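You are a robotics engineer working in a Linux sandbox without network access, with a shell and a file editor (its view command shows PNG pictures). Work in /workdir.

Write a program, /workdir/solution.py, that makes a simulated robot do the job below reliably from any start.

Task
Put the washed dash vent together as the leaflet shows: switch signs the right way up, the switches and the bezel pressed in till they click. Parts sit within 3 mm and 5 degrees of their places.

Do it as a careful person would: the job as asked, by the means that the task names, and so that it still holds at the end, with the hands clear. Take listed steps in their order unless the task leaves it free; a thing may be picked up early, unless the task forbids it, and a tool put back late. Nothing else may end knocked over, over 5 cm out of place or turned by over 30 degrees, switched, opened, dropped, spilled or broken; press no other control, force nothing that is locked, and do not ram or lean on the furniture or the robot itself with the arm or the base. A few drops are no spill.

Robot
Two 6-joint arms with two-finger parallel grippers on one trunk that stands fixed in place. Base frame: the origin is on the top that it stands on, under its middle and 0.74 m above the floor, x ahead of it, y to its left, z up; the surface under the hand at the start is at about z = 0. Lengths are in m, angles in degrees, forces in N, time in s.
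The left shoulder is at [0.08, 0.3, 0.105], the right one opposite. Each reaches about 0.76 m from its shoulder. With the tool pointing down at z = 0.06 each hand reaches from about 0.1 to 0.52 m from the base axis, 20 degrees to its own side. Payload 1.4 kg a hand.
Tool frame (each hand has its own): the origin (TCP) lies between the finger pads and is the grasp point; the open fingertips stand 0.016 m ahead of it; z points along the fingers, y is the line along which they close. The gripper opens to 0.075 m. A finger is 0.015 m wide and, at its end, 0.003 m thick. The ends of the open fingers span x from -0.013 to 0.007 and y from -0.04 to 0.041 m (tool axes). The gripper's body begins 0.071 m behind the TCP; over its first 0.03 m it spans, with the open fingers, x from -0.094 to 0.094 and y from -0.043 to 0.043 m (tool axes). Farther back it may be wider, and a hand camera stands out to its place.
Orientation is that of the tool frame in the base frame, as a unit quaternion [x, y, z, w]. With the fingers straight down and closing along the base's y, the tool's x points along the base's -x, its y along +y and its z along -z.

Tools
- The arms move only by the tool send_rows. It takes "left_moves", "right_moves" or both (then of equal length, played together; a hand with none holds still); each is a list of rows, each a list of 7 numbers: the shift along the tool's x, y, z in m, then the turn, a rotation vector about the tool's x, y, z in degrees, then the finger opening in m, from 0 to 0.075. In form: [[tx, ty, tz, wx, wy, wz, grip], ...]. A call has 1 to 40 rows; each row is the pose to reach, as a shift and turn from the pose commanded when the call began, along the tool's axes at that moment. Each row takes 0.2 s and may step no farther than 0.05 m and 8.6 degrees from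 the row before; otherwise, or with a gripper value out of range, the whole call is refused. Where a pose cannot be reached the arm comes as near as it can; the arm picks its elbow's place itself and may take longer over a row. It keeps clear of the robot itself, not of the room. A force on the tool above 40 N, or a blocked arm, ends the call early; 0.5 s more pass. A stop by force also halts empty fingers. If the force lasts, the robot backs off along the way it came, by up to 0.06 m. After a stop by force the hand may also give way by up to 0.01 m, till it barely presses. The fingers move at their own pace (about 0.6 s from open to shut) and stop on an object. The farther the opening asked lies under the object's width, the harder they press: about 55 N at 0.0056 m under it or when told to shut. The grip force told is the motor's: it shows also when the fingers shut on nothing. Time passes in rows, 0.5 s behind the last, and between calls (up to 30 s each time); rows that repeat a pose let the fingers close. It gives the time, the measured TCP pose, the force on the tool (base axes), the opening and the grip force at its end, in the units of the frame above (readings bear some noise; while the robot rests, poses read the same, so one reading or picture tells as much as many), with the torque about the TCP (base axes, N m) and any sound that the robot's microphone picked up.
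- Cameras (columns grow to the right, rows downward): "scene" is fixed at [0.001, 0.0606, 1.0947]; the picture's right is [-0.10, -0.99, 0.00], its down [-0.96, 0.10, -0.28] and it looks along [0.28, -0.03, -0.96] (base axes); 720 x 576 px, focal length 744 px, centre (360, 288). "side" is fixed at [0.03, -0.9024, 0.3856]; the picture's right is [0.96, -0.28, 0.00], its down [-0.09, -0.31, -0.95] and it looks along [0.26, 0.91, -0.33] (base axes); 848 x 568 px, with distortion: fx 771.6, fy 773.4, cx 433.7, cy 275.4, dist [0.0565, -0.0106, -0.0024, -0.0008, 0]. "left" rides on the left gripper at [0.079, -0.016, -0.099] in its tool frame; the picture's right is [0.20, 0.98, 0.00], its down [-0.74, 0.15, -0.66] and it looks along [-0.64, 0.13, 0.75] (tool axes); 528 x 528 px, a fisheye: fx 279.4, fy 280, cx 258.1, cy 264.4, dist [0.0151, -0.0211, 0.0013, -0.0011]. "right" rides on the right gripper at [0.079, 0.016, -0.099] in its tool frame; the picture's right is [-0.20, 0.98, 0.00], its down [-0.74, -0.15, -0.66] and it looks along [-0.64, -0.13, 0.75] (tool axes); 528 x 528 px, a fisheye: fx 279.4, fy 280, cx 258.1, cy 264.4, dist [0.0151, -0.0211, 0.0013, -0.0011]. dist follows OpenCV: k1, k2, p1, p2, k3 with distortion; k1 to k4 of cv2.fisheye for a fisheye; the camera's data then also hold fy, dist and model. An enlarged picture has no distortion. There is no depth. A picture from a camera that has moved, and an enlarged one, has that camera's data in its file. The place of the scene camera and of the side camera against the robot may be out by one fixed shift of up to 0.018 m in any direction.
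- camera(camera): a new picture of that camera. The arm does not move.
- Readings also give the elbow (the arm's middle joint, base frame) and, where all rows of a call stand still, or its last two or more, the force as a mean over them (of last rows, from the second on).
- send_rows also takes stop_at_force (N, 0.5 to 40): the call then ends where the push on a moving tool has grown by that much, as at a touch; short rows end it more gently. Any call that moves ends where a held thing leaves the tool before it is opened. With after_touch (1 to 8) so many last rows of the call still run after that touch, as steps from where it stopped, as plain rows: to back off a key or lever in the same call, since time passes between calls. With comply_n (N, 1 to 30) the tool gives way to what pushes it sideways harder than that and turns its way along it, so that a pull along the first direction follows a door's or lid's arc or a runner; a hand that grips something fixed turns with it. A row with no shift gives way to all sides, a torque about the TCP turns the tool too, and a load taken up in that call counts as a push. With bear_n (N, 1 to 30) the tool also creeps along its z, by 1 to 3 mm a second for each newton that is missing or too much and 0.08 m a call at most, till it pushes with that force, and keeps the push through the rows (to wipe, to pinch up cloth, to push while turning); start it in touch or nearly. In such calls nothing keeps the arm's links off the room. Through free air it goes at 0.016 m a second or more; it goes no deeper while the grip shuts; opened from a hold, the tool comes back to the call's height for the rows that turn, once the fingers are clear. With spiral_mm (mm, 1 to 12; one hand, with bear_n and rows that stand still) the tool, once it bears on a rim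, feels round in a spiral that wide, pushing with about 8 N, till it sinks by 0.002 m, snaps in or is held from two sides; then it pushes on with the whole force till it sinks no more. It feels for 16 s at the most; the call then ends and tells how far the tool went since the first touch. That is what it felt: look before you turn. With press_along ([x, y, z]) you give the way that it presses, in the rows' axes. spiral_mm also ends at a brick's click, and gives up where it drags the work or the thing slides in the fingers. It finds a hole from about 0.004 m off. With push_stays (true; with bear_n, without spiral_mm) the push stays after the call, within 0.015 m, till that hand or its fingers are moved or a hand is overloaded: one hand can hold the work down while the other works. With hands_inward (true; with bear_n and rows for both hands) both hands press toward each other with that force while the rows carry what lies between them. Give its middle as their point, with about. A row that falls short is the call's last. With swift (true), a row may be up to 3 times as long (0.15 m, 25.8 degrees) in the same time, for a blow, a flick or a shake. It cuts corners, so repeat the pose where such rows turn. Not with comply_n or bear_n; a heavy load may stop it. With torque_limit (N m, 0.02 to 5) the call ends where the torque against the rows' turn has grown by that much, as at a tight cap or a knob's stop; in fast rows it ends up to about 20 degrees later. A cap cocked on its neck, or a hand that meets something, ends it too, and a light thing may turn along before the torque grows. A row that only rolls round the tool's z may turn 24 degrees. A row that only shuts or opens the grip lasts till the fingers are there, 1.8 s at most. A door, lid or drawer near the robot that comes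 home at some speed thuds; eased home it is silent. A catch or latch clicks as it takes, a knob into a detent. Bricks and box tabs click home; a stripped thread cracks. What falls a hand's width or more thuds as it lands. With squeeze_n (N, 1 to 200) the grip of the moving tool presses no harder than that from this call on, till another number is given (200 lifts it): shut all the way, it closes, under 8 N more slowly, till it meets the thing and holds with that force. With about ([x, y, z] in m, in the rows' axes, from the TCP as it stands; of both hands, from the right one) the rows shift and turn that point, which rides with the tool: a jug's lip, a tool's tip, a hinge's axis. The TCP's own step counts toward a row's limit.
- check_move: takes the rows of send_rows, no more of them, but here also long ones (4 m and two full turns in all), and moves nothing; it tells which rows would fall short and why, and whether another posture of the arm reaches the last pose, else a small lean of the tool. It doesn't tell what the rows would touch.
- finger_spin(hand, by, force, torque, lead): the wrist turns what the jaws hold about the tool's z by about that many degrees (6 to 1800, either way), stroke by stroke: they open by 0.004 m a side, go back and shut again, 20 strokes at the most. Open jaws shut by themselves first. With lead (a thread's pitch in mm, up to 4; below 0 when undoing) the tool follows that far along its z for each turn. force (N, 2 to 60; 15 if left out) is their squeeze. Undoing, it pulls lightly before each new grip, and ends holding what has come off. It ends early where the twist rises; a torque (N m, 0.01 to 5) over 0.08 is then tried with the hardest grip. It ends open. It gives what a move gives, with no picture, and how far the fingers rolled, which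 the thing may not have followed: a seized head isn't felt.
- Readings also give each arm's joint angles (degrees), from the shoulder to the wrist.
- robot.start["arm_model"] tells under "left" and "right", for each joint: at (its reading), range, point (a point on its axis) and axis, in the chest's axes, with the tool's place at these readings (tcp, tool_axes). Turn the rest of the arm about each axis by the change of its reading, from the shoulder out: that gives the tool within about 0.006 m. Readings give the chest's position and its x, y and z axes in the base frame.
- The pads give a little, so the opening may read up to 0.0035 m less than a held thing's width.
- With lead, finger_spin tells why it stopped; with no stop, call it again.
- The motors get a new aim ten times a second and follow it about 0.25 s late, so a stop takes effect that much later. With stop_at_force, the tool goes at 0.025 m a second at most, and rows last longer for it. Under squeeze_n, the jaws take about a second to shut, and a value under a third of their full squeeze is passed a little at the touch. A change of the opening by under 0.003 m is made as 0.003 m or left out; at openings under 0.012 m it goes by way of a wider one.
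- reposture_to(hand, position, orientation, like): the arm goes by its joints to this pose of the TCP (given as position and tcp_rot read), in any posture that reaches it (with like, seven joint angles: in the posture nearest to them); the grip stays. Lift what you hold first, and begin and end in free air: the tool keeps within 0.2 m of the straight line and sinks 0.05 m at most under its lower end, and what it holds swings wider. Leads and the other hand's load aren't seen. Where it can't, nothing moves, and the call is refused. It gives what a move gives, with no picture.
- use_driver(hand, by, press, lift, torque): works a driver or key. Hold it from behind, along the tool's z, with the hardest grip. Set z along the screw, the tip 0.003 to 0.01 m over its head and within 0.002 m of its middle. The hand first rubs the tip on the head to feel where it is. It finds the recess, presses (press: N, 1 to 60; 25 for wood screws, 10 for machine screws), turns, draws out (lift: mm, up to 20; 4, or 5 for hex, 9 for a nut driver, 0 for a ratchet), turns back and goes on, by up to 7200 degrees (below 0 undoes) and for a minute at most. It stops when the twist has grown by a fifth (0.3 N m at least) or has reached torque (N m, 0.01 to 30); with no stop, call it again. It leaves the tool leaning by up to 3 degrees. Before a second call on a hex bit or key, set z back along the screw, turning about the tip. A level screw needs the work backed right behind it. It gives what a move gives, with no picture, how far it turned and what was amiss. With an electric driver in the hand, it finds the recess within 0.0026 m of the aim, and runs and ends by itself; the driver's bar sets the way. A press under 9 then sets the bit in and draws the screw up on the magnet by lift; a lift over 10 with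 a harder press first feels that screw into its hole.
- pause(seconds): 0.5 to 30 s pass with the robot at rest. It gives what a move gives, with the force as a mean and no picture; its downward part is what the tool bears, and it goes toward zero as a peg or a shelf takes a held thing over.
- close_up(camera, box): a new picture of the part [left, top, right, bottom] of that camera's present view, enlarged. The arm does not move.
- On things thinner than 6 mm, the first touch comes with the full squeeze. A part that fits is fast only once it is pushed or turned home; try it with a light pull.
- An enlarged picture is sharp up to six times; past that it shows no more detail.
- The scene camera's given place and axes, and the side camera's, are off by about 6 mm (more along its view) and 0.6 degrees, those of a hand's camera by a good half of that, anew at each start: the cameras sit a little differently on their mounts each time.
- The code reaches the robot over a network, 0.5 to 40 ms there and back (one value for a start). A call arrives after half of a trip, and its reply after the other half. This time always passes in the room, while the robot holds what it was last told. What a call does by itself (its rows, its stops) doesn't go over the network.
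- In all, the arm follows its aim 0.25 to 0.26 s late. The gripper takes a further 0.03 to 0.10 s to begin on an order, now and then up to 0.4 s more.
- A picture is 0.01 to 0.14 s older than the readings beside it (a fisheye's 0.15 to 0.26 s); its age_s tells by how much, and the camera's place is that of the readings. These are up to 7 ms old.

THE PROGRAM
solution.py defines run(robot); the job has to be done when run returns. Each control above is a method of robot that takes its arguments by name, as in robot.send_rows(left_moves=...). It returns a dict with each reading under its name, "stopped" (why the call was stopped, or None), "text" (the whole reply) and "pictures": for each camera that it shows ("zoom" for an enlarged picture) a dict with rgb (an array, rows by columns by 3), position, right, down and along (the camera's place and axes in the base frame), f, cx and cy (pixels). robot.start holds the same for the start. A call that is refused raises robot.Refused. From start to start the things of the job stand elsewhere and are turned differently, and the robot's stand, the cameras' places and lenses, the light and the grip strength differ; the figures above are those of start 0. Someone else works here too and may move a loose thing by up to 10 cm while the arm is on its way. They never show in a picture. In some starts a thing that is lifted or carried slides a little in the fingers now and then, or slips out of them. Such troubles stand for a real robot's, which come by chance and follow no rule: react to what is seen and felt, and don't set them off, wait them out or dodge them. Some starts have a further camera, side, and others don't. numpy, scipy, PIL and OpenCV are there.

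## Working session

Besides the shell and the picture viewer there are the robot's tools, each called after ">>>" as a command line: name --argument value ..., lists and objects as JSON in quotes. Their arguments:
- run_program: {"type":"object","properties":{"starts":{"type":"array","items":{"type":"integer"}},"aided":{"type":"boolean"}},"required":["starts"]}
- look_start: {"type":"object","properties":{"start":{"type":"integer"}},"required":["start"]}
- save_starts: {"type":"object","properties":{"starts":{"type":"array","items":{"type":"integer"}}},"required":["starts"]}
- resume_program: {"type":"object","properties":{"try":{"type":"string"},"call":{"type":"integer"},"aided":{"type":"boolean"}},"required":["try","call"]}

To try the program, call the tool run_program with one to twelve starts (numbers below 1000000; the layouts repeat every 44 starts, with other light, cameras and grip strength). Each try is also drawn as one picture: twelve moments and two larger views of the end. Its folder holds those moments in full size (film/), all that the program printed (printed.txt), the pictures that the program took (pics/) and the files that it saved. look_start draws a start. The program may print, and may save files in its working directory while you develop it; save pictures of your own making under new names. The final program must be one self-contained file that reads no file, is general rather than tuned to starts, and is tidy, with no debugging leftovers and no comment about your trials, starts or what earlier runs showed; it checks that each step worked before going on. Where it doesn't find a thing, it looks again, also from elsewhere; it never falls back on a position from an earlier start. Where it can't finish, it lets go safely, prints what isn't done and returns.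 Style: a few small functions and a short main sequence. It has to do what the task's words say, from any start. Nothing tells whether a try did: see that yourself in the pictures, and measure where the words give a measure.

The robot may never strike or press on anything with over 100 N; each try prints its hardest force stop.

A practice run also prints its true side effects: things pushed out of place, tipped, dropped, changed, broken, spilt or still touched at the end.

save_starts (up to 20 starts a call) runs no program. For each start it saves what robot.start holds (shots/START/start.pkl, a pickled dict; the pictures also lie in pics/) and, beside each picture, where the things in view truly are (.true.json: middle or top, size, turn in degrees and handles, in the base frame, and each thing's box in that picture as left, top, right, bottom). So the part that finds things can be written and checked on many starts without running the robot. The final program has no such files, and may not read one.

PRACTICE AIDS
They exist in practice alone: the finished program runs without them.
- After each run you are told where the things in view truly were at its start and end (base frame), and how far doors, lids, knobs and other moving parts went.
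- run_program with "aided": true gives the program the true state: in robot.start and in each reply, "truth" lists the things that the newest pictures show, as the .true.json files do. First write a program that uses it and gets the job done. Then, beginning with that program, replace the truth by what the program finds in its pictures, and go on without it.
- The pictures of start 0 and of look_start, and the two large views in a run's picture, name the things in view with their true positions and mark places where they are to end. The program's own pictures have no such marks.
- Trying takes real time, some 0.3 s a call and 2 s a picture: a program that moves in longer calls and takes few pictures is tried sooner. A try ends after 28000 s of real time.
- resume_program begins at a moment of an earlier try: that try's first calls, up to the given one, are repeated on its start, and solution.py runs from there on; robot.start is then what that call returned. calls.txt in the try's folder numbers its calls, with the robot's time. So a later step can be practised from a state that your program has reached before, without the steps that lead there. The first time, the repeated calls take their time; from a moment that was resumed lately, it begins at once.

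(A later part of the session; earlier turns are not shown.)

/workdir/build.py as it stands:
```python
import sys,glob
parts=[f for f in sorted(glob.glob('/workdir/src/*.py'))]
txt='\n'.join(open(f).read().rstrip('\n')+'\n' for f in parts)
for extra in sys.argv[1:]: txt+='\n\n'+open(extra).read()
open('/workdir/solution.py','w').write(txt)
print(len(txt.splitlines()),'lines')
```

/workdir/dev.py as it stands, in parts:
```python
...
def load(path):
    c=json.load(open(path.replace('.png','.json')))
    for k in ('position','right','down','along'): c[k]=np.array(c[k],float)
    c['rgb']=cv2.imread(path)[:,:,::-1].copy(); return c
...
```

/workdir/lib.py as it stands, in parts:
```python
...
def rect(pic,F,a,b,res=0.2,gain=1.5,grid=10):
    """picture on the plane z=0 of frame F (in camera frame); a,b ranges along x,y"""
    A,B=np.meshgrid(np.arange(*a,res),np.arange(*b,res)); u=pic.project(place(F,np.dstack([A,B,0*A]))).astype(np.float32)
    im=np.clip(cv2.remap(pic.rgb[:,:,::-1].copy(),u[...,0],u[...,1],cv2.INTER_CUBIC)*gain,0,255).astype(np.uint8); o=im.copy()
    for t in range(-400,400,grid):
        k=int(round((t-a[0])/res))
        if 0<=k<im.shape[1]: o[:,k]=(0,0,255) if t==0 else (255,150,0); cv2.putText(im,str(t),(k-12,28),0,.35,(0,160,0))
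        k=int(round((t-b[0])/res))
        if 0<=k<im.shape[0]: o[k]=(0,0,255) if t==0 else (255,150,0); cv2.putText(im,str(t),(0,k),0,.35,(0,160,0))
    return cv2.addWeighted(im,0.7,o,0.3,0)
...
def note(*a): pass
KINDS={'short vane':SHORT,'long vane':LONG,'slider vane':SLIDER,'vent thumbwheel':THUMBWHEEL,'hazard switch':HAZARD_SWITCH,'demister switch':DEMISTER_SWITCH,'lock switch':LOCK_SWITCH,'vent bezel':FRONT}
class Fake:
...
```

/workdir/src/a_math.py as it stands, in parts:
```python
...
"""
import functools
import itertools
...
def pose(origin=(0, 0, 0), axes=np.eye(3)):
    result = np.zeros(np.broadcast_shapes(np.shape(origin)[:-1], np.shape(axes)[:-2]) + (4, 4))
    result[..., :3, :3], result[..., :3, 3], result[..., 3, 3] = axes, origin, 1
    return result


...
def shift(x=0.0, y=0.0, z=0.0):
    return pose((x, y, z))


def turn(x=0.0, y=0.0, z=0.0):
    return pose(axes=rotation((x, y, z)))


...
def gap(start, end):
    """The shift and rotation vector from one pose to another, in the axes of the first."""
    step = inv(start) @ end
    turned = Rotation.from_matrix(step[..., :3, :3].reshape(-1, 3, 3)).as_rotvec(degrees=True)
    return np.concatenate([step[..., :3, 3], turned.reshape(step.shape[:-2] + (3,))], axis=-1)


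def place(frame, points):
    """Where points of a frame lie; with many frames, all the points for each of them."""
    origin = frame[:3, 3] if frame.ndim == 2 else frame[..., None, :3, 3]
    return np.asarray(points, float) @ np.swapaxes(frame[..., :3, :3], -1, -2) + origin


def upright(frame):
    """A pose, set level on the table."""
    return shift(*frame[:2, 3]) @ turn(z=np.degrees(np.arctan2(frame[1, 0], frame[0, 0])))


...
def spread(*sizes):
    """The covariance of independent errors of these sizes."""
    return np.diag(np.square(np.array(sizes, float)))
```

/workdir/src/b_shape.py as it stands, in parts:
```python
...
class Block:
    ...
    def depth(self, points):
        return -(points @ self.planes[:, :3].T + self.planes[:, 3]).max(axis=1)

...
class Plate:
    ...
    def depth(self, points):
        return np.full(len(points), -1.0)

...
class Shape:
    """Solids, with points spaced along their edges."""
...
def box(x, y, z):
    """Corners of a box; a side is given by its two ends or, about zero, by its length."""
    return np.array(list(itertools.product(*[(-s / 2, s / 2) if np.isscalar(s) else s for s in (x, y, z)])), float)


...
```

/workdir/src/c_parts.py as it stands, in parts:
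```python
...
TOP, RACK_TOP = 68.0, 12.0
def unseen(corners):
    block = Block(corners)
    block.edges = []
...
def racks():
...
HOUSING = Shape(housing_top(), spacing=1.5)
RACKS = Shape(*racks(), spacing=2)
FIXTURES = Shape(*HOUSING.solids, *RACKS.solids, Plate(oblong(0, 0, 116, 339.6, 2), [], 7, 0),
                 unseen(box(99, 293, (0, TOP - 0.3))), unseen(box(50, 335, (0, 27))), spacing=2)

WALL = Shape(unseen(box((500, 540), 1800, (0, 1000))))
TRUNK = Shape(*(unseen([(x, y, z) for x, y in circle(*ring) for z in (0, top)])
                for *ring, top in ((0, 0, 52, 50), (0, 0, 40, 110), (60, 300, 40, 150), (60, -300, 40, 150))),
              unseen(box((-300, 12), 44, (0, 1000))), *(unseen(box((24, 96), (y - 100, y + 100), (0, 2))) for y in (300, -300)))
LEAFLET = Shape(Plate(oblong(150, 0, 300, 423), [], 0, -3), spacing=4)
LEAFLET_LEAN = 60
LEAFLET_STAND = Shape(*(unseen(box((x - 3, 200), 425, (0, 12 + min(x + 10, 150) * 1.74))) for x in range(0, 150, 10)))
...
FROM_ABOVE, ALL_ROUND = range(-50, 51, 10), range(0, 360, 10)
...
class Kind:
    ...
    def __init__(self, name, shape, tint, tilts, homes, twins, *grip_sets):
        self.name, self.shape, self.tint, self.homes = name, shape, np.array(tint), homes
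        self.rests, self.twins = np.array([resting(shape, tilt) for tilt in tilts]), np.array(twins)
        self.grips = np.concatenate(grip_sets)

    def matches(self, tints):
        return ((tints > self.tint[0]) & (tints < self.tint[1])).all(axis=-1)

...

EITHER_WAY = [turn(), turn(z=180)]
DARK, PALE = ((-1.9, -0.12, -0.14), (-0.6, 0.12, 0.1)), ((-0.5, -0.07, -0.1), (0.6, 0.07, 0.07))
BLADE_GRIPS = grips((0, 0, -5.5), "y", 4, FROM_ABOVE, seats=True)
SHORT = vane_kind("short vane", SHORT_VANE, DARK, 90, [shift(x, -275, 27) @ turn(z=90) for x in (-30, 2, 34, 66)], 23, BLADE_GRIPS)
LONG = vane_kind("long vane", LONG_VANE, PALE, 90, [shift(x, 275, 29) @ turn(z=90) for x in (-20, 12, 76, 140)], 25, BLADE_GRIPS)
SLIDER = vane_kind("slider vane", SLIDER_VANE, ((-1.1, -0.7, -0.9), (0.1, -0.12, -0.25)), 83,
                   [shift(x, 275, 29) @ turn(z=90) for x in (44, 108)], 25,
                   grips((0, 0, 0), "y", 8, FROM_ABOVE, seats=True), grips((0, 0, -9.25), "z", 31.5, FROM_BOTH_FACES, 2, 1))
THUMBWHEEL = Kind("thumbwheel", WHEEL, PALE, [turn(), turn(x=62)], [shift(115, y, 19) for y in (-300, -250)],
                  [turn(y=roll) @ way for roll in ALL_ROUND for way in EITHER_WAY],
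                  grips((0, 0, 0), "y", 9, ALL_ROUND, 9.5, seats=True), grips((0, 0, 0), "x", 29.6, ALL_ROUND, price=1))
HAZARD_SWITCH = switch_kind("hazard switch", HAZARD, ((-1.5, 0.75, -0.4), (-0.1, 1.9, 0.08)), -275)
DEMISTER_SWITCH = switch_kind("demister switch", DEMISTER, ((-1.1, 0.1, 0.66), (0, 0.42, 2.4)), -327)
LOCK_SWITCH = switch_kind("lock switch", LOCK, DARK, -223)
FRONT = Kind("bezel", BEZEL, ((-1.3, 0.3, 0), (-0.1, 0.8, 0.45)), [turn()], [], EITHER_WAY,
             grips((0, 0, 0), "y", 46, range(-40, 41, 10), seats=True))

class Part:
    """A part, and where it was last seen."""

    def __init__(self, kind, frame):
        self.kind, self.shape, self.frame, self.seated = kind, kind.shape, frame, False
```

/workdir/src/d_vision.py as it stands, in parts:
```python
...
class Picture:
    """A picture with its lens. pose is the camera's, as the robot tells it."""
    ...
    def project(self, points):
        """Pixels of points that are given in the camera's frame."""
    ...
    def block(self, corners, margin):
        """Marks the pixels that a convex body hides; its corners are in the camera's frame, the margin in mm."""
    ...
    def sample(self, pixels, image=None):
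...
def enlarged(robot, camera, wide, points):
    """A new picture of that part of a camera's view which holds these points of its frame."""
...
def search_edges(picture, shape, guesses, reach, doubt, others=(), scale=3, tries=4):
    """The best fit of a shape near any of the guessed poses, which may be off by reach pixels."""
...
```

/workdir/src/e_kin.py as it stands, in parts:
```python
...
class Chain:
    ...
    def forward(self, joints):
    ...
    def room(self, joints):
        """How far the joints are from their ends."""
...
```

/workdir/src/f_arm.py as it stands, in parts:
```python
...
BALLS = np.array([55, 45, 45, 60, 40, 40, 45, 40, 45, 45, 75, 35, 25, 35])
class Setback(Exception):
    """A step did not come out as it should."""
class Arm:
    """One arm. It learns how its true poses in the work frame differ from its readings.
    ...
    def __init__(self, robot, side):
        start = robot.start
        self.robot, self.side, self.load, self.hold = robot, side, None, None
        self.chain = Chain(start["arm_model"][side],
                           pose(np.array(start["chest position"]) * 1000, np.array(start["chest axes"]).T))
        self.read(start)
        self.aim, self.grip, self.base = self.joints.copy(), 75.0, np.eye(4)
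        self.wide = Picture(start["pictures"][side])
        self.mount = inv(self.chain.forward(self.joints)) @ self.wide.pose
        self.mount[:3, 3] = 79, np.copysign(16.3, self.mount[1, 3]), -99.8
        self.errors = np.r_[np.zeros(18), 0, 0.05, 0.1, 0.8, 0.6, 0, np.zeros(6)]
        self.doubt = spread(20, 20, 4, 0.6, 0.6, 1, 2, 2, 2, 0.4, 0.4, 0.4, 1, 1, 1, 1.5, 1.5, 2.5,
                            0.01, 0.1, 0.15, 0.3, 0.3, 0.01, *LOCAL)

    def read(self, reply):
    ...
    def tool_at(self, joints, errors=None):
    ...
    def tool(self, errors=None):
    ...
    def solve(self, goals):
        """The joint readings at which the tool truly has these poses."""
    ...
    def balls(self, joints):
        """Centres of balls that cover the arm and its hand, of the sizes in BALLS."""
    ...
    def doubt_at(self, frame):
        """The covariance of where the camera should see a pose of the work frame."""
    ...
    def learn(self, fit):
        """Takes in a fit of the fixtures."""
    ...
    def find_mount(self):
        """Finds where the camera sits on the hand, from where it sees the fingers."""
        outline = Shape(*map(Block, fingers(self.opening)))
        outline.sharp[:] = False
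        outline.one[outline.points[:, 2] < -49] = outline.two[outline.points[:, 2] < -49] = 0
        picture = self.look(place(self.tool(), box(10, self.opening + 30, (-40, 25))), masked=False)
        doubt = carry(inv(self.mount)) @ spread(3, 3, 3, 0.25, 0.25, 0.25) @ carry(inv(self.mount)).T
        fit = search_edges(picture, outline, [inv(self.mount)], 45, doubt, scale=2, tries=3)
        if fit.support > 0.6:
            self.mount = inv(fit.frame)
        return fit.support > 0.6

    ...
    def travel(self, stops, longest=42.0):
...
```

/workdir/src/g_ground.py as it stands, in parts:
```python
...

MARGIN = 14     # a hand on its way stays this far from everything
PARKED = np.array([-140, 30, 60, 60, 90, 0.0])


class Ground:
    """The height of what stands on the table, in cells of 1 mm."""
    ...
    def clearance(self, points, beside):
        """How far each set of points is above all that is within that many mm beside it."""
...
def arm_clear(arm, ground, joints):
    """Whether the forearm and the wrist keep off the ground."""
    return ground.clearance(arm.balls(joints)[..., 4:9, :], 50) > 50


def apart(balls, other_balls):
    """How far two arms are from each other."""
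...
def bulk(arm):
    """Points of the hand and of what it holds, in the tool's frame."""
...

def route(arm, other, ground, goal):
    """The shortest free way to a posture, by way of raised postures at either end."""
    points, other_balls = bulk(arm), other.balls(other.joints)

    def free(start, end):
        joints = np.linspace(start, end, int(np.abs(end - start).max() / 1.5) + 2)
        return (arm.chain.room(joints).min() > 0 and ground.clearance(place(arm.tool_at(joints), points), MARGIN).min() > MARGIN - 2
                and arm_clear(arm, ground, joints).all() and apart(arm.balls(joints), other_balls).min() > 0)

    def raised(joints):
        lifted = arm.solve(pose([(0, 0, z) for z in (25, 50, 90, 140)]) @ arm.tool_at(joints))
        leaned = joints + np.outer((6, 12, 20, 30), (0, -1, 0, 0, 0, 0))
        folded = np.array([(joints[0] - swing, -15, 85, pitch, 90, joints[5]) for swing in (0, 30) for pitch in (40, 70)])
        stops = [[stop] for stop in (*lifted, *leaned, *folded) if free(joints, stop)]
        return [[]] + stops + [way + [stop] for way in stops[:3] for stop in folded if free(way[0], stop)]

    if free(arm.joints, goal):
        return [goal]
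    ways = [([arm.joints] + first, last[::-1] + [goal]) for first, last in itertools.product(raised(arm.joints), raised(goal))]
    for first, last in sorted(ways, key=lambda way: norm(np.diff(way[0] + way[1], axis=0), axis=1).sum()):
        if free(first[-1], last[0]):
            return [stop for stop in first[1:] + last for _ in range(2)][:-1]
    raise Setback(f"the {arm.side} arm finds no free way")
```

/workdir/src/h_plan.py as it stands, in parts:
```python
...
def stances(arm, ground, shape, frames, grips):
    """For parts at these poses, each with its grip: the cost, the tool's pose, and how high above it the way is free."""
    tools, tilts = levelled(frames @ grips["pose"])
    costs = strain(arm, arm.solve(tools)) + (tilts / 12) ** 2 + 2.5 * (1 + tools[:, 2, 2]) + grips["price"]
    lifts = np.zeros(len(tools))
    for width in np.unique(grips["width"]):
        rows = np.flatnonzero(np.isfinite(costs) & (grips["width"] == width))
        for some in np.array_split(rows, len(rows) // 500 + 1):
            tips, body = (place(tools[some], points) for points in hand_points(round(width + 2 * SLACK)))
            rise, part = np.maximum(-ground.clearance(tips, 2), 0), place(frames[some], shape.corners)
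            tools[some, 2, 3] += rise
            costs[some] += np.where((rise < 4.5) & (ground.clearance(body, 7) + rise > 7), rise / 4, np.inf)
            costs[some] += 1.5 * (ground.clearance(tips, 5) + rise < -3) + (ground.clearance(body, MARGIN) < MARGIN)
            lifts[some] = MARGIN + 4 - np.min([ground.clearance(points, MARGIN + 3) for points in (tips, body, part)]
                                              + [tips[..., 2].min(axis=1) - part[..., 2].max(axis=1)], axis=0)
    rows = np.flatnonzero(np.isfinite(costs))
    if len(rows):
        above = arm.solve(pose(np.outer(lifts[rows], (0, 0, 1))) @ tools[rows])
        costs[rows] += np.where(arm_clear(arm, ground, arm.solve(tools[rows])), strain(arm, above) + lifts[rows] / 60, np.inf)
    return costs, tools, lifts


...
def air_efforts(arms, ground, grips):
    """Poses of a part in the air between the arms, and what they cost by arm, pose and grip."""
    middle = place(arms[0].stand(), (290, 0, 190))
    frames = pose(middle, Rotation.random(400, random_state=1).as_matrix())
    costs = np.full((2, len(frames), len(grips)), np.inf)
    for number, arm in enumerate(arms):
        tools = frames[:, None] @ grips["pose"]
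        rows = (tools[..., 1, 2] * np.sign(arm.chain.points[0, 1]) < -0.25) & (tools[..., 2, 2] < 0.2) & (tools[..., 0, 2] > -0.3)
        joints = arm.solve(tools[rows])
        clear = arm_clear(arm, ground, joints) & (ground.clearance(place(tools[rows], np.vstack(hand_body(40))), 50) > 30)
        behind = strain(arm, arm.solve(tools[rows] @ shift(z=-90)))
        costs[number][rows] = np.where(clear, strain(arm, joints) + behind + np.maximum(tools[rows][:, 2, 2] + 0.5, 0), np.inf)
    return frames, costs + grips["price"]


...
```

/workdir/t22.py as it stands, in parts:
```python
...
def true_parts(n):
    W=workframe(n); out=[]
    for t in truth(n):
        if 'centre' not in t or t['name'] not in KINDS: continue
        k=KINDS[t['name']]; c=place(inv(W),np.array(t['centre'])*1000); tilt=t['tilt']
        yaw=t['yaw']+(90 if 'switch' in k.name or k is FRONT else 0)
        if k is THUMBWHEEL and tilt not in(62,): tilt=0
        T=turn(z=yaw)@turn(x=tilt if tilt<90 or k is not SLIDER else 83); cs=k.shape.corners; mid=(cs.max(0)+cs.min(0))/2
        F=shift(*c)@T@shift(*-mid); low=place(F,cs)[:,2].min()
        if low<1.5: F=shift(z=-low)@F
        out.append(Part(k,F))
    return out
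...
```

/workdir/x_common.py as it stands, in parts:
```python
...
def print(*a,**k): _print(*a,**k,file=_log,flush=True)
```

```bash
cd /workdir && tail -10 plan_all.txt; python3 - <<'E'
s=open('/workdir/src/c_parts.py').read()
s=s.replace('''WALL = Shape(''','''SURROUNDS = Shape(*HOUSING.solids, *RACKS.solids, unseen(box(116, 340, (0, 7))), unseen(box((500, 540), 1800, (0, 1000))),
                  *(unseen(box(50, (side * 147, side * 168), (0, 27))) for side in (1, -1)))
WALL = Shape(''')
a=s.index('WALL = Shape('); b=s.index('TRUNK = ')
s=s[:a]+s[b:]
s=s.replace('''        self.grips = np.concatenate(grip_sets)
''','''        self.grips = np.concatenate(grip_sets)
        first = shape.solids[0]
        self.skin = 0.8 * Shape(first).points + 0.2 * first.corners.mean(axis=0) if kind_is_block(first) else None
''') if False else s
open('/workdir/src/c_parts.py','w').write(s)

s=open('/workdir/src/g_ground.py').read()
s=s.replace('''MARGIN = 14     # a hand on its way stays this far from everything
PARKED = np.array([-140, 30, 60, 60, 90, 0.0])''','''MARGIN = 14     # a hand on its way stays this far from everything
LOOSE = 32      # no loose part stands higher than this
PARKED = np.array([-140, 22, 60, 75, 90, 0.0])''')
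s=s.replace('''    """Whether the forearm and the wrist keep off the ground."""
    return ground.clearance(arm.balls(joints)[..., 4:9, :], 50) > 50''','''    """How far the forearm and the wrist keep off the ground."""
    return ground.clearance(arm.balls(joints)[..., 4:9, :], 50) - 50''')
a=s.index('def route(')
s=s[:a]+'''def route(arm, other, ground, goal):
    """The shortest free way to a posture, by way of raised postures at either end."""
    points, other_balls = bulk(arm), other.balls(other.joints)

    def margins(joints):
        hand = place(arm.tool_at(joints), points)
        return np.array([arm.chain.room(joints), ground.clearance(hand, MARGIN) - MARGIN, ground.clearance(hand, 2) - MARGIN,
                         hand[..., 2].min(axis=-1) - LOOSE - MARGIN, arm_clear(arm, ground, joints),
                         apart(arm.balls(joints), other_balls)]).T

    def free(start, end):
        along = margins(np.linspace(start, end, int(np.abs(end - start).max() / 1.5) + 2))
        return (along > np.minimum(along[[0, -1]].min(axis=0), 0) - 1.5).all()

    def raised(joints):
        lifted = arm.solve(pose([(0, 0, z) for z in (25, 50, 90, 140)]) @ arm.tool_at(joints))
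        leaned = joints + np.outer((6, 12, 20, 30), (0, -1, 0, 0, 0, 0))
        folded = np.array([(joints[0] - swing, -15, 85, pitch, 90, joints[5]) for swing in (0, 30) for pitch in (40, 70)])
        near, folded = (stops[margins(stops).min(axis=1) > 0] for stops in (np.vstack([lifted, leaned]), folded))
        stops = [[stop] for stop in (*near, *folded) if free(joints, stop)]
        return [[]] + stops + [way + [stop] for way in stops[:3] for stop in folded if free(way[0], stop)]

    if free(arm.joints, goal):
        return [goal]
    ways = [([arm.joints] + first, last[::-1] + [goal]) for first, last in itertools.product(raised(arm.joints), raised(goal))]
    for first, last in sorted(ways, key=lambda way: norm(np.diff(way[0] + way[1], axis=0), axis=1).sum()):
        if free(first[-1], last[0]):
            return [stop for stop in first[1:] + last for _ in range(2)][:-1]
    raise Setback(f"the {arm.side} arm finds no free way")
'''
open('/workdir/src/g_ground.py','w').write(s)

s=open('/workdir/src/h_plan.py').read()
s=s.replace('''            lifts[some] = MARGIN + 4 - np.min([ground.clearance(points, MARGIN + 3) for points in (tips, body, part)]
                                              + [tips[..., 2].min(axis=1) - part[..., 2].max(axis=1)], axis=0)''',
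'''            lowest = np.minimum(tips[..., 2].min(axis=1), part[..., 2].min(axis=1))
            lifts[some] = MARGIN + 4 - np.min([*(ground.clearance(points, MARGIN + 3) for points in (tips, body, part)),
                                               tips[..., 2].min(axis=1) - part[..., 2].max(axis=1), lowest - LOOSE], axis=0)''')
s=s.replace("arm_clear(arm, ground, arm.solve(tools[rows])), strain","arm_clear(arm, ground, arm.solve(tools[rows])) > 0, strain")
s=s.replace("clear = arm_clear(arm, ground, joints) & (","clear = (arm_clear(arm, ground, joints) > 0) & (")
open('/workdir/src/h_plan.py','w').write(s)
E
sed -i 's/fixed=\[(HOUSING.*(WALL,np.eye(4)),/fixed=[(SURROUNDS,np.eye(4)),/' t22.py; grep -n fixed= t22.py
```

```text
24 sh:R1>1 sh:R1>1 sh:R1>1 sh:R1>1 sl:R1h>1 sl:L1h>1 lo:L1>1 lo:L1>1 lo:L1>1 lo:L1>1 th:R0>1 th:R0>1 ha:R1>1 de:R2>1 lo:R1>1 be:L0>1  5s
25 sh:R1>1 sh:R1>1 sh:R0>1 sh:R0>1 sl:R1>1 sl:L1h>1 lo:R1>1 lo:R1>1 lo:R1>1 lo:R1>1 th:R1>1 th:R1>1 ha:R1>1 de:R1tR0>1 lo:R1tR1>1 be:R0>1  8s
26 sh:R1>1 sh:R1>1 sh:R1>1 sh:R1>1 sl:L3h>1 sl:L1h>1 lo:L1>1 lo:L1>1 lo:L1>1 lo:L1>1 th:R1>1 th:R0>1 ha:!!no grip gets the hazar de:R1>3 lo:R1>1 be:L0>1  9s
27 sh:R1>1 sh:R1>1 sh:R1>1 sh:R1>1 sl:L1h>1 sl:R1h>1 lo:L1>1 lo:L1>1 lo:L1>1 lo:L1>1 th:R1>1 th:R0>1 ha:R1>1 de:R1>1 lo:R1>1 be:L2>1  6s
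28 sh:R1>1 sh:R1>1 sh:R1>1 sh:R1>1 sl:R1h>1 sl:L1h>1 lo:L1>1 lo:L1>1 lo:L1>1 lo:L1>1 th:L0>1 th:R1>1 ha:R1tR1>1 de:R1>1 lo:R1tR1>1 be:L0>1  8s
29 sh:R1>1 sh:R1>1 sh:R1>1 sh:R1>1 sl:R1h>1 sl:L1h>1 lo:L1>1 lo:L1>1 lo:L1>1 lo:L1>1 th:R1>1 th:R1>1 ha:R1>1 de:R1tR1>1 lo:R1>1 be:L0>1  7s
30 sh:R1>1 sh:R1>1 sh:R1>1 sh:R1>1 sl:L4h>1 sl:L1h>1 lo:L1>1 lo:L1>1 lo:L1>1 lo:L1>1 th:R0>1 th:R1>1 ha:R1>1 de:R1>1 lo:R2>2 be:L0>1  5s
31 sh:R1>1 sh:R1>1 sh:R0>1 sh:R0>1 sl:L1h>1 sl:L1h>1 lo:R1>1 lo:R1>1 lo:R1>1 lo:R1>1 th:R1>1 th:R0>1 ha:!!no grip gets the hazar de:R1>1 lo:R1tR1>1 be:R0>1  9s
32 sh:L1>1 sh:L1>1 sh:L1>1 sh:R1>1 sl:L1h>1 sl:L1h>1 lo:L1>1 lo:L1>1 lo:L1>1 lo:L1>1 th:L2>1 th:R1>1 ha:R1>1 de:R0tL1>1 lo:R1tL0>1 be:L0>1  12s
33 sh:R1>1 sh:R1>1 sh:R1>1 sh:R1>1 sl:R4hh>1 sl:L1h>1 lo:L1>1 lo:L1>1 lo:L1>1 lo:L1>1 th:R0>1 th:R2>1 ha:R1>1 de:R1tR1>1 lo:R1tR1>1 be:L0>1  11s
30:    parts=true_parts(n); fixed=[(SURROUNDS,np.eye(4)),(TRUNK,inv(W)),(LEAFLET_STAND,leaflet(n))]
```

```bash
cd /workdir && cat > src/i_survey.py <<'E'

# ---------------------------------------------------------------- finding the parts

MAP = np.stack(np.meshgrid(np.arange(-340, 480, 2.0), np.arange(-630, 630, 2.0), 12, indexing="ij"), axis=-1)[:, :, 0]
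TINTS = np.array([[1 / 3, 1, 0], [1 / 3, -1, 1], [1 / 3, 0, -1]], np.float32)


class SceneCamera:
    """The fixed camera. It finds its own pose in the work frame from the housing and the racks."""

    def __init__(self, robot):
        self.robot = robot
        self.take(Picture(robot.start["pictures"]["scene"]))

    def take(self, picture):
        guesses = [inv(picture.pose) @ shift(x, y) for x in (220, 300) for y in range(-200, 201, 80)]
        self.wide, self.fit = picture, search_edges(picture, FIXTURES, guesses, 0.065 * picture.focal[0],
                                                    spread(100, 100, 15, 1, 1, 3), scale=2, tries=6)

    def eye(self):
        return inv(self.fit.frame)

    def look(self, points=None):
        if points is not None:
            return enlarged(self.robot, "scene", self.wide, place(self.fit.frame, points))
        self.take(Picture(self.robot.camera(camera="scene")["pictures"]["scene"]))
        return self.wide

    def base(self):
        """The pose of the robot's base in the work frame."""
        return upright(self.eye() @ inv(self.wide.pose))

    def leaflet(self):
        """The pose of the leaflet's stand in the work frame."""
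        guesses = [self.fit.frame @ shift(260, y, 2) @ turn(z=yaw) @ LEANING for y in (-30, 90) for yaw in range(-16, 17, 4)]
        return upright(self.eye() @ search_edges(self.wide, LEAFLET, guesses, 60, spread(50, 80, 50, 10, 5, 10), scale=2, tries=6).frame)


class Overview:
    """A camera's whole view as a map of the table, in tints against the table's own."""

    def __init__(self, camera, hiding):
        self.camera, self.picture, self.zooms = camera, camera.look(), []
        self.back = inv(camera.eye())
        self.pixels = self.picture.project(place(self.back, MAP))
        self.hide(hiding)
        tints = np.log(self.picture.sample(self.pixels)) @ TINTS
        near = tints[self.open & (norm(MAP[..., :2] / (1, 1.8), axis=-1) < 350)]
        self.table = np.median(near[near[:, 0] >= np.median(near[:, 0])], axis=0)
        self.tints = tints - self.table
        levels = np.clip(self.tints * 50 + 150, 0, 255).astype(np.uint8)
        self.odd = np.minimum(norm(levels - cv2.medianBlur(levels, 13).astype(np.float32), axis=-1) / 8, 1) ** 2

    def hide(self, bodies):
        for corners in bodies:
            self.picture.block(place(self.back, corners), 1)
        self.open = self.picture.inside(self.pixels) & (place(self.back, MAP)[..., 2] > 50)

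    def spots(self, kind):
        """The places of a kind's tint, the likeliest first."""
        likely = (kind.matches(self.tints) & self.open) * (self.odd if kind.matches(GREYS).any() else 1)
        likely = cv2.GaussianBlur(likely.astype(np.float32), (0, 0), norm(np.ptp(kind.shape.solids[0].corners, axis=0)) / 9)
        peaks = np.argwhere((likely == cv2.dilate(likely, np.ones((21, 21)))) & (likely > 0.02))
        return [MAP[tuple(peak)] * (1, 1, 0) for peak in sorted(peaks, key=lambda peak: -likely[tuple(peak)])]

    def zoom(self, points):
        """An enlarged picture that shows these points."""
        for picture in self.zooms:
            if picture.inside(picture.project(place(self.back, points))).all():
                return picture
        self.zooms.append(self.camera.look(points))
        return self.zooms[-1]

    def examine(self, kind, guesses, reach, others):
        """The part that fits best within reach mm of the guessed poses, and how well its edges and its tint agree."""
        points = place(np.array(guesses), kind.shape.corners).reshape(-1, 3)
        picture = self.zoom(box(*zip(points.min(axis=0) - (8, 8, 0), points.max(axis=0) + (8, 8, 0))))
        reach *= picture.focal[0] / norm(place(self.back, points.mean(axis=0)))
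        fit = search_edges(picture, kind.shape, self.back @ guesses, reach, spread(6, 6, 6, 8, 8, 8) * max(1, reach / 50),
                           [(shape, self.back @ frame) for shape, frame in others], tries=6)
        corners = kind.shape.solids[0].corners
        skin = picture.project(place(fit.frame, 0.75 * corners + 0.25 * corners.mean(axis=0)))
        tinted = kind.matches(np.log(picture.sample(skin[None])) @ TINTS - self.table).mean()
        part = Part(kind, inv(self.back) @ fit.frame)
        part.score = fit.support * min(1, tinted / 0.5) * min(1, fit.count / len(kind.shape.points) / 0.15)
        note("   examine", kind.name, part.frame[:3, 3], "support %.2f tint %.2f count %.2f" % (fit.support, tinted, fit.count / len(kind.shape.points)))
        return part

    def find(self, kind, count, known):
        """Up to that many more parts of a kind: in the racks, and then wherever its tint shows."""
        others, found = [(FIXTURES, np.eye(4))] + [(part.shape, part.frame) for part in known], []
        ground, seen = Ground([(SURROUNDS, np.eye(4))]), lambda point: self.picture.inside(self.picture.project(place(self.back, point)))
        places = [(home @ EITHER_WAY, 3) for home in kind.homes if seen(home[:3, 3])]
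        for spot in self.spots(kind)[:count + 6]:
            lying = shift(*spot[:2], min(-ground.clearance(spot[None], 0), RACK_TOP)) @ EVERY_WAY[:, None] @ kind.rests
            places.append((lying.reshape(-1, 4, 4), 40 if kind is FRONT else 16))
        for guesses, reach in places:
            if sum(part.score > CERTAIN for part in found) < count:
                found = distinct(found + [self.examine(kind, guesses, reach, others)], known)
        for part in found[:count]:
            self.hide([place(part.frame, solid.corners) for solid in part.shape.solids if kind is not FRONT])
        return found[:count]


def distinct(found, known):
    """The likely parts, best first, without those that lie in a better or a known one."""
    kept = []
    for part in sorted(found, key=lambda part: -part.score):
        middle = place(part.frame, part.shape.corners.mean(axis=0, keepdims=True))
        inside = [solid.depth(place(inv(other.frame), middle))[0] > -5 for other in known + kept
                  if other.kind is not FRONT for solid in other.shape.solids]
        if part.score > LIKELY and not any(inside):
            kept.append(part)
    return kept
E
cat > src/j_bench.py <<'E'

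# ---------------------------------------------------------------- the bench

LOOKOUTS = [(-110, 110), (110, 110), (0, 400), (230, 330), (-170, 330)]     # where a hand looks from, on its own side


def pointing_down(x, y, z, yaw=0.0):
    return shift(x, y, z) @ turn(z=yaw) @ turn(y=180)


class Bench:
    """The robot, and what it knows of the things on the table."""

    def __init__(self, robot):
        self.scene, self.arms, self.parts = SceneCamera(robot), [Arm(robot, side) for side in ("left", "right")], []
        self.base, self.leaflet = self.scene.base(), self.scene.leaflet()
        for arm in self.arms:
            arm.base = self.base

    def other(self, arm):
        return self.arms[arm is self.arms[0]]

    def lying(self, without=None):
        """The parts that no hand holds."""
        return [part for part in self.parts if part not in (without, *(arm.load for arm in self.arms))]

    def ground(self, without=None):
        fixed = [(SURROUNDS, np.eye(4)), (TRUNK, self.base), (LEAFLET_STAND, self.leaflet)]
        return Ground(fixed + [(part.shape, part.frame) for part in self.lying(without)])

    def go(self, arm, joints):
        arm.travel(route(arm, self.other(arm), self.ground(), joints))

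    def park(self, arm):
        parked = PARKED * (-np.sign(arm.chain.points[0, 1]) * arm.chain.axes[0, 2], 1, 1, 1, 1, 1)
        if np.abs(arm.joints - parked).max() > 5:
            self.go(arm, parked)

    def visit(self, arm, tool):
        """Takes a hand to a pose, with the other arm out of its way, and finds where it truly is."""
        self.park(self.other(arm))
        self.go(arm, arm.solve(tool))
        self.locate(arm)

    def locate(self, arm):
        """Corrects an arm's errors from where its camera sees the housing and the racks."""
        below = shift(*arm.tool()[:2, 3])
        doubt = arm.doubt_at(below)
        yaws = np.sqrt(doubt[5, 5]) * np.array([-1.6, -0.8, 0, 0.8, 1.6] if doubt[5, 5] > 1 else [0])
        guesses = [inv(arm.eye()) @ below @ turn(z=yaw) @ inv(below) for yaw in yaws]
        fit = search_edges(arm.look(), FIXTURES, guesses, max(8, 6 * np.sqrt(doubt[0, 0] + doubt[1, 1])),
                           4 * arm.doubt_at(np.eye(4)) + spread(1, 1, 1, 0.05, 0.05, 0.05), self.hiding(arm), 2, 3)
        before = arm.tool()
        if fit.support > 0.5 and fit.count > 60:
            arm.learn(fit)
        note("  locate", arm.side, "%.2f" % fit.support, fit.count, gap(before, arm.tool()))
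        return fit.support > 0.5

    def hiding(self, arm, without=None):
        """The parts that may hide something from a hand's camera, with their poses in its frame."""
        near = [part for part in self.lying(without) if norm(part.frame[:2, 3] - arm.tool()[:2, 3]) < 130]
        held = [(arm.load.shape, inv(arm.hold["pose"] @ arm.mount))] if arm.load not in (None, without) else []
        return [(part.shape, inv(arm.eye()) @ part.frame) for part in near] + held

    def calibrate(self, arm):
        """Finds a hand's camera on its hand, and the arm's errors over the housing."""
        side = np.sign(arm.chain.points[0, 1])
        arm.grip = 40
        for x, y, z, yaw in ((0, 150, 170, 0), (20, 30, 140, -40), (60, 230, 110, 30)):
            self.visit(arm, pointing_down(x, side * y, z, side * yaw))
            if not arm.mounted:
                arm.find_mount()
                self.locate(arm)

    def search(self, camera, wanted):
        """Looks through a camera for the parts that are still missing."""
        bodies = [box(100, 294, (0, TOP)), box(50, 336, (0, 27)), place(self.leaflet @ LEANING, LEAFLET.corners)]
        bodies += [place(self.base, solid.corners) for solid in TRUNK.solids[1:]]
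        bodies += [middle + box(*[1.4 * size] * 3) for arm in self.arms if arm is not camera for middle, size in zip(arm.balls(arm.joints), BALLS)]
        overview = Overview(camera, bodies)
        for kind in KINDS:
            if count := wanted.count(kind) - sum(part.kind is kind and not part.seated for part in self.parts):
                self.parts += overview.find(kind, count, self.lying())
        note("survey", [(part.kind.name[:4], *part.frame[:3, 3].round().astype(int).tolist(), round(float(part.score), 2)) for part in self.lying() if not part.seated])

    def survey(self, wanted):
        """Finds the loose parts anew. If the first that is wanted doesn't show, the hands go and look."""
        self.parts = [part for part in self.parts if part.seated or part not in self.lying()]
        for arm in self.arms:
            self.park(arm)
        self.search(self.scene, wanted)
        for (x, y), arm in itertools.product(LOOKOUTS, self.arms):
            if self.loose(wanted[0]):
                return
            with contextlib.suppress(Setback):
                self.visit(arm, pointing_down(x, np.sign(arm.chain.points[0, 1]) * y, 150))
                self.search(arm, wanted)

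    def loose(self, kind):
        return [part for part in self.parts if part.kind is kind and not part.seated]
E
python3 - <<'E'
import re
s=open('/workdir/src/a_math.py').read()
s=s.replace('import functools','import contextlib\nimport functools')
open('/workdir/src/a_math.py','w').write(s)
s=open('/workdir/src/c_parts.py').read()
s=s.replace('LEAFLET_LEAN = 60','LEANING = turn(y=-60)')
s=s.replace('''EITHER_WAY = [turn(), turn(z=180)]
''','''EITHER_WAY, EVERY_WAY = (np.array([turn(z=yaw) for yaw in yaws]) for yaws in ((0, 180), ALL_ROUND))
''')
s=s.replace('''

class Part:''','''KINDS = [FRONT, SLIDER, HAZARD_SWITCH, DEMISTER_SWITCH, SHORT, LOCK_SWITCH, LONG, THUMBWHEEL]


class Part:''')
s=s.replace("self.seated = kind, kind.shape, frame, False","self.seated, self.score = kind, kind.shape, frame, False, 0.0")
s=s.replace('''                for *ring, top in ((0, 0, 52, 50), (0, 0, 40, 110), (60, 300, 40, 150), (60, -300, 40, 150))),
              unseen(box((-300, 12), 44, (0, 1000))), *(unseen''','''                for *ring, top in ((0, 0, 52, 50), (0, 0, 40, 110), (60, 300, 40, 150), (60, -300, 40, 150))),
              *(unseen''')
s=s.replace('''TRUNK = Shape(*(unseen([(x''','''TRUNK = Shape(unseen(box((-300, 12), 44, (0, 1000))),
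              *(unseen([(x''')
open('/workdir/src/c_parts.py','w').write(s)
s=open('/workdir/src/i_survey.py').read()
s=s.replace('''np.float32)


class SceneCamera''','''np.float32)
GREYS = np.array([(0, 0, 0), (-1, 0, 0)])
LIKELY, CERTAIN = 0.33, 0.6     # scores of a part's fit


class SceneCamera''')
open('/workdir/src/i_survey.py','w').write(s)
s=open('/workdir/src/f_arm.py').read()
s=s.replace("self.robot, self.side, self.load, self.hold = robot, side, None, None","self.robot, self.side, self.load, self.hold, self.mounted = robot, side, None, None, False")
s=s.replace('''            self.mount = inv(fit.frame)
        return fit.support > 0.6''','''            self.mount, self.mounted = inv(fit.frame), True''')
open('/workdir/src/f_arm.py','w').write(s)
s=open('/workdir/lib.py').read()
s=s.replace("KINDS={'short","NAMED={'short")
open('/workdir/lib.py','w').write(s)
E
sed -i 's/in KINDS: continue/in NAMED: continue/; s/k=KINDS\[/k=NAMED[/' t22.py
python3 -c "
from lib import *
r=Fake(0)
for s in ('left','right'):
    a=Arm(r,s); print(a.chain.axes, a.chain.limits[0], a.chain.forward(PARKED)[:3,3])
"
```

```text
[[ 0.  0. -1.]
 [-0.  1.  0.]
 [-0.  1.  0.]
 [-0.  1.  0.]
 [-1. -0.  0.]
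 [-0.  1.  0.]] [-148.  173.] [-251.29  561.32  204.9 ]
[[ 0.  0.  1.]
 [ 0.  1.  0.]
 [ 0.  1. -0.]
 [ 0.  1. -0.]
 [ 1. -0.  0.]
 [ 0.  1. -0.]] [-148.  173.] [-251.28 -561.43  204.94]
```

```bash
cd /workdir && python3 - <<'E'
s=open('/workdir/src/j_bench.py').read()
s=s.replace('''        parked = PARKED * (-np.sign(arm.chain.points[0, 1]) * arm.chain.axes[0, 2], 1, 1, 1, 1, 1)
        if np.abs(arm.joints - parked).max() > 5:
            self.go(arm, parked)''','''        if np.abs(arm.joints - PARKED).max() > 5:
            self.go(arm, PARKED)''')
s=s.replace('''        side = np.sign(arm.chain.points[0, 1])
''','').replace('side * y, z, side * yaw','arm.sign * y, z, arm.sign * yaw').replace('np.sign(arm.chain.points[0, 1]) * y','arm.sign * y')
open('/workdir/src/j_bench.py','w').write(s)
s=open('/workdir/src/h_plan.py').read()
s=s.replace('np.sign(arm.chain.points[0, 1])','arm.sign')
open('/workdir/src/h_plan.py','w').write(s)
s=open('/workdir/src/f_arm.py').read()
s=s.replace('''        self.robot, self.side, self.load, self.hold, self.mounted = robot, side, None, None, False
''','''        self.robot, self.side, self.sign = robot, side, 1 if side == "left" else -1
        self.load, self.hold, self.mounted = None, None, False
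''')
open('/workdir/src/f_arm.py','w').write(s)
E
cat > x_dev.py <<'E'
import os, time, pickle, sys
np.set_printoptions(precision=1, suppress=True, linewidth=200)
_log=open('log.txt','w'); _clock=[0.0]; _t0=time.time()
def note(*a): print('%6.1f'%_clock[0],*a,file=_log,flush=True)
_read=Arm.read
def _read2(self,reply):
    _read(self,reply); _clock[0]=reply.get('clock',_clock[0])
Arm.read=_read2
ALL=[SHORT]*4+[SLIDER]*2+[LONG]*4+[THUMBWHEEL]*2+[HAZARD_SWITCH,DEMISTER_SWITCH,LOCK_SWITCH,FRONT]
E
cat > x_sv.py <<'E'
def run(robot):
    b=Bench(robot); b.survey(ALL); note('real %.0f'%(time.time()-_t0))
    pickle.dump([(p.kind.name,p.frame,p.score) for p in b.parts],open('parts.pkl','wb'))
    for a in b.arms: b.calibrate(a); note(a.mounted,a.mount[:3,3],np.sqrt(np.diag(a.doubt_at(shift(z=80)))))
E
python3 build.py x_dev.py x_sv.py && python3 -c "import solution"
```

```text
1241 lines
```

>>> run_program --starts '[0,8,12,31]'

```text
start 0: the program ran to its end; ended at 285 s after 227 calls; force stops 0; side effects: none; picture: runs/016_start0/film.png
truly, at the start (base frame, m): short vane middle [0.24, -0.245, 0.016], turned -90.0 degrees; short vane middle [0.272, -0.245, 0.016], turned -90.0 degrees; short vane middle [0.304, -0.245, 0.016], turned -90.0 degrees; short vane middle [0.336, -0.245, 0.016], turned -90.0 degrees; long vane middle [0.25, 0.305, 0.017], turned -90.0 degrees; long vane middle [0.282, 0.305, 0.017], turned -90.0 degrees; long vane middle [0.346, 0.305, 0.017], turned -90.0 degrees; long vane middle [0.41, 0.305, 0.017], turned -90.0 degrees; slider vane middle [0.045, 0.116, 0.004], turned 163.0 degrees; slider vane middle [0.512, 0.361, 0.004], turned -80.0 degrees; vent thumbwheel middle [0.184, -0.027, 0.015],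 turned -65.0 degrees; vent thumbwheel middle [0.125, -0.254, 0.015], turned -21.0 degrees; hazard switch middle [0.491, -0.252, 0.014], turned 159.0 degrees; demister switch middle [0.302, -0.417, 0.014], turned 41.0 degrees; lock switch middle [0.431, -0.153, 0.014], turned -171.0 degrees; vent bezel middle [0.412, 0.044, 0.009], turned -89.0 degrees
truly, at the end (base frame, m): short vane middle [0.24, -0.245, 0.016], turned -90.0 degrees; short vane middle [0.272, -0.245, 0.016], turned -90.0 degrees; short vane middle [0.304, -0.245, 0.016], turned -90.0 degrees; short vane middle [0.336, -0.245, 0.016], turned -90.0 degrees; long vane middle [0.25, 0.305, 0.017], turned -90.0 degrees; long vane middle [0.282, 0.305, 0.017], turned -90.0 degrees; long vane middle [0.346, 0.305, 0.017], turned -90.0 degrees; long vane middle [0.41, 0.305, 0.017], turned -90.0 degrees; slider vane middle [0.045, 0.116, 0.004], turned 163.0 degrees; slider vane middle [0.512, 0.361, 0.004], turned -80.0 degrees; vent thumbwheel middle [0.184, -0.027, 0.015], turned -65.0 degrees; vent thumbwheel middle [0.125, -0.254, 0.015], turned -21.0 degrees; hazard switch middle [0.491, -0.252, 0.014], turned 159.0 degrees; demister switch middle [0.302, -0.417, 0.014], turned 41.0 degrees; lock switch middle [0.431, -0.153, 0.014], turned -171.0 degrees; vent bezel middle [0.412, 0.044, 0.009], turned -89.0 degrees
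  return _methods._mean(a, axis=axis, dtype=dtype,
  ret = ret.dtype.type(ret / rcount)
  ret = um.true_divide(
solution.py:1062: RuntimeWarning: invalid value encountered in cast
  levels = np.clip(self.tints * 50 + 150, 0, 255).astype(np.uint8)

start 8: the program ran to its end; ended at 284 s after 204 calls; force stops 0; side effects: none; picture: runs/016_start8/film.png
truly, at the start (base frame, m): short vane middle [0.24, -0.245, 0.016], turned -90.0 degrees; short vane middle [0.272, -0.245, 0.016], turned -90.0 degrees; short vane middle [0.304, -0.245, 0.016], turned -90.0 degrees; short vane middle [0.336, -0.245, 0.016], turned -90.0 degrees; long vane middle [0.25, 0.305, 0.017], turned -90.0 degrees; long vane middle [0.282, 0.305, 0.017], turned -90.0 degrees; long vane middle [0.346, 0.305, 0.017], turned -90.0 degrees; long vane middle [0.41, 0.305, 0.017], turned -90.0 degrees; slider vane middle [0.449, 0.405, 0.004], turned 121.0 degrees; slider vane middle [0.147, 0.183, 0.004], turned -150.0 degrees; vent thumbwheel middle [0.478, -0.279, 0.015], turned -68.0 degrees; vent thumbwheel middle [0.215, -0.154, 0.011], turned -87.0 degrees; hazard switch middle [0.495, -0.157, 0.014], turned -62.0 degrees; demister switch middle [0.569, -0.291, 0.014], turned 89.0 degrees; lock switch middle [0.369, -0.152, 0.014], turned 82.0 degrees; vent bezel middle [0.408, 0.08, 0.009], turned -88.0 degrees
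truly, at the end (base frame, m): short vane middle [0.24, -0.245, 0.016], turned -90.0 degrees; short vane middle [0.272, -0.245, 0.016], turned -90.0 degrees; short vane middle [0.304, -0.245, 0.016], turned -90.0 degrees; short vane middle [0.336, -0.245, 0.016], turned -90.0 degrees; long vane middle [0.25, 0.305, 0.017], turned -90.0 degrees; long vane middle [0.282, 0.305, 0.017], turned -90.0 degrees; long vane middle [0.346, 0.305, 0.017], turned -90.0 degrees; long vane middle [0.41, 0.305, 0.017], turned -90.0 degrees; slider vane middle [0.449, 0.405, 0.004], turned 121.0 degrees; slider vane middle [0.147, 0.183, 0.004], turned -150.0 degrees; vent thumbwheel middle [0.478, -0.279, 0.015], turned -68.0 degrees; vent thumbwheel middle [0.215, -0.154, 0.011], turned -87.0 degrees; hazard switch middle [0.495, -0.157, 0.014], turned -62.0 degrees; demister switch middle [0.569, -0.291, 0.014], turned 89.0 degrees; lock switch middle [0.369, -0.152, 0.014], turned 82.0 degrees; vent bezel middle [0.408, 0.08, 0.009], turned -88.0 degrees
solution.py:119: RuntimeWarning: invalid value encountered in cast
  return np.round((points - self.low) * 4).astype(np.int32)
  return _methods._mean(a, axis=axis, dtype=dtype,
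  ret = ret.dtype.type(ret / rcount)
  ret = um.true_divide(
solution.py:1062: RuntimeWarning: invalid value encountered in cast
  levels = np.clip(self.tints * 50 + 150, 0, 255).astype(np.uint8)

start 12: the program ran to its end; ended at 288 s after 241 calls; force stops 0; side effects: none; picture: runs/016_start12/film.png
truly, at the start (base frame, m): short vane middle [0.24, -0.145, 0.016], turned -90.0 degrees; short vane middle [0.272, -0.145, 0.016], turned -90.0 degrees; short vane middle [0.304, -0.145, 0.016], turned -90.0 degrees; short vane middle [0.336, -0.145, 0.016], turned -90.0 degrees; long vane middle [0.25, 0.405, 0.017], turned -90.0 degrees; long vane middle [0.282, 0.405, 0.017], turned -90.0 degrees; long vane middle [0.346, 0.405, 0.017], turned -90.0 degrees; long vane middle [0.41, 0.405, 0.017], turned -90.0 degrees; slider vane middle [0.14, 0.459, 0.004], turned 63.0 degrees; slider vane middle [0.526, 0.221, 0.004], turned 89.0 degrees; vent thumbwheel middle [0.203, 0.053, 0.015], turned 161.0 degrees; vent thumbwheel middle [0.34, 0.027, 0.015], turned 0.0 degrees; hazard switch middle [0.503, -0.117, 0.014], turned 2.0 degrees; demister switch middle [0.427, -0.242, 0.014], turned -74.0 degrees; lock switch middle [0.42, -0.033, 0.014], turned -48.0 degrees; vent bezel middle [0.438, 0.163, 0.009], turned -83.0 degrees
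truly, at the end (base frame, m): short vane middle [0.24, -0.145, 0.016], turned -90.0 degrees; short vane middle [0.272, -0.145, 0.016], turned -90.0 degrees; short vane middle [0.304, -0.145, 0.016], turned -90.0 degrees; short vane middle [0.336, -0.145, 0.016], turned -90.0 degrees; long vane middle [0.25, 0.405, 0.017], turned -90.0 degrees; long vane middle [0.282, 0.405, 0.017], turned -90.0 degrees; long vane middle [0.346, 0.405, 0.017], turned -90.0 degrees; long vane middle [0.41, 0.405, 0.017], turned -90.0 degrees; slider vane middle [0.14, 0.459, 0.004], turned 63.0 degrees; slider vane middle [0.526, 0.221, 0.004], turned 89.0 degrees; vent thumbwheel middle [0.203, 0.053, 0.015], turned 161.0 degrees; vent thumbwheel middle [0.34, 0.027, 0.015], turned 0.0 degrees; hazard switch middle [0.503, -0.117, 0.014], turned 2.0 degrees; demister switch middle [0.427, -0.242, 0.014], turned -74.0 degrees; lock switch middle [0.42, -0.033, 0.014], turned -48.0 degrees; vent bezel middle [0.438, 0.163, 0.009], turned -83.0 degrees
  return _methods._mean(a, axis=axis, dtype=dtype,
  ret = ret.dtype.type(ret / rcount)
  ret = um.true_divide(
solution.py:1062: RuntimeWarning: invalid value encountered in cast
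  levels = np.clip(self.tints * 50 + 150, 0, 255).astype(np.uint8)

start 31: the program ran to its end; ended at 286 s after 234 calls; force stops 0; side effects: none; picture: runs/016_start31/film.png
truly, at the start (base frame, m): short vane middle [0.24, -0.445, 0.016], turned -90.0 degrees; short vane middle [0.272, -0.445, 0.016], turned -90.0 degrees; short vane middle [0.304, -0.445, 0.016], turned -90.0 degrees; short vane middle [0.336, -0.445, 0.016], turned -90.0 degrees; long vane middle [0.25, 0.105, 0.017], turned -90.0 degrees; long vane middle [0.282, 0.105, 0.017], turned -90.0 degrees; long vane middle [0.346, 0.105, 0.017], turned -90.0 degrees; long vane middle [0.41, 0.105, 0.017], turned -90.0 degrees; slider vane middle [0.377, 0.223, 0.004], turned 25.0 degrees; slider vane middle [0.154, 0.055, 0.004], turned -156.0 degrees; vent thumbwheel middle [0.349, -0.593, 0.015], turned 113.0 degrees; vent thumbwheel middle [0.096, -0.519, 0.015], turned -118.0 degrees; hazard switch middle [0.585, -0.344, 0.014], turned 112.0 degrees; demister switch middle [0.64, -0.381, 0.014], turned -85.0 degrees; lock switch middle [0.531, -0.382, 0.014], turned 52.0 degrees; vent bezel middle [0.414, -0.188, 0.009], turned -88.0 degrees
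truly, at the end (base frame, m): short vane middle [0.24, -0.445, 0.016], turned -90.0 degrees; short vane middle [0.272, -0.445, 0.016], turned -90.0 degrees; short vane middle [0.304, -0.445, 0.016], turned -90.0 degrees; short vane middle [0.336, -0.445, 0.016], turned -90.0 degrees; long vane middle [0.25, 0.105, 0.017], turned -90.0 degrees; long vane middle [0.282, 0.105, 0.017], turned -90.0 degrees; long vane middle [0.346, 0.105, 0.017], turned -90.0 degrees; long vane middle [0.41, 0.105, 0.017], turned -90.0 degrees; slider vane middle [0.377, 0.223, 0.004], turned 25.0 degrees; slider vane middle [0.154, 0.055, 0.004], turned -156.0 degrees; vent thumbwheel middle [0.349, -0.593, 0.015], turned 113.0 degrees; vent thumbwheel middle [0.096, -0.519, 0.015], turned -118.0 degrees; hazard switch middle [0.585, -0.344, 0.014], turned 112.0 degrees; demister switch middle [0.64, -0.381, 0.014], turned -85.0 degrees; lock switch middle [0.531, -0.382, 0.014], turned 52.0 degrees; vent bezel middle [0.414, -0.188, 0.009], turned -88.0 degrees
  return _methods._mean(a, axis=axis, dtype=dtype,
  ret = ret.dtype.type(ret / rcount)
  ret = um.true_divide(
solution.py:1062: RuntimeWarning: invalid value encountered in cast
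  levels = np.clip(self.tints * 50 + 150, 0, 255).astype(np.uint8)
```

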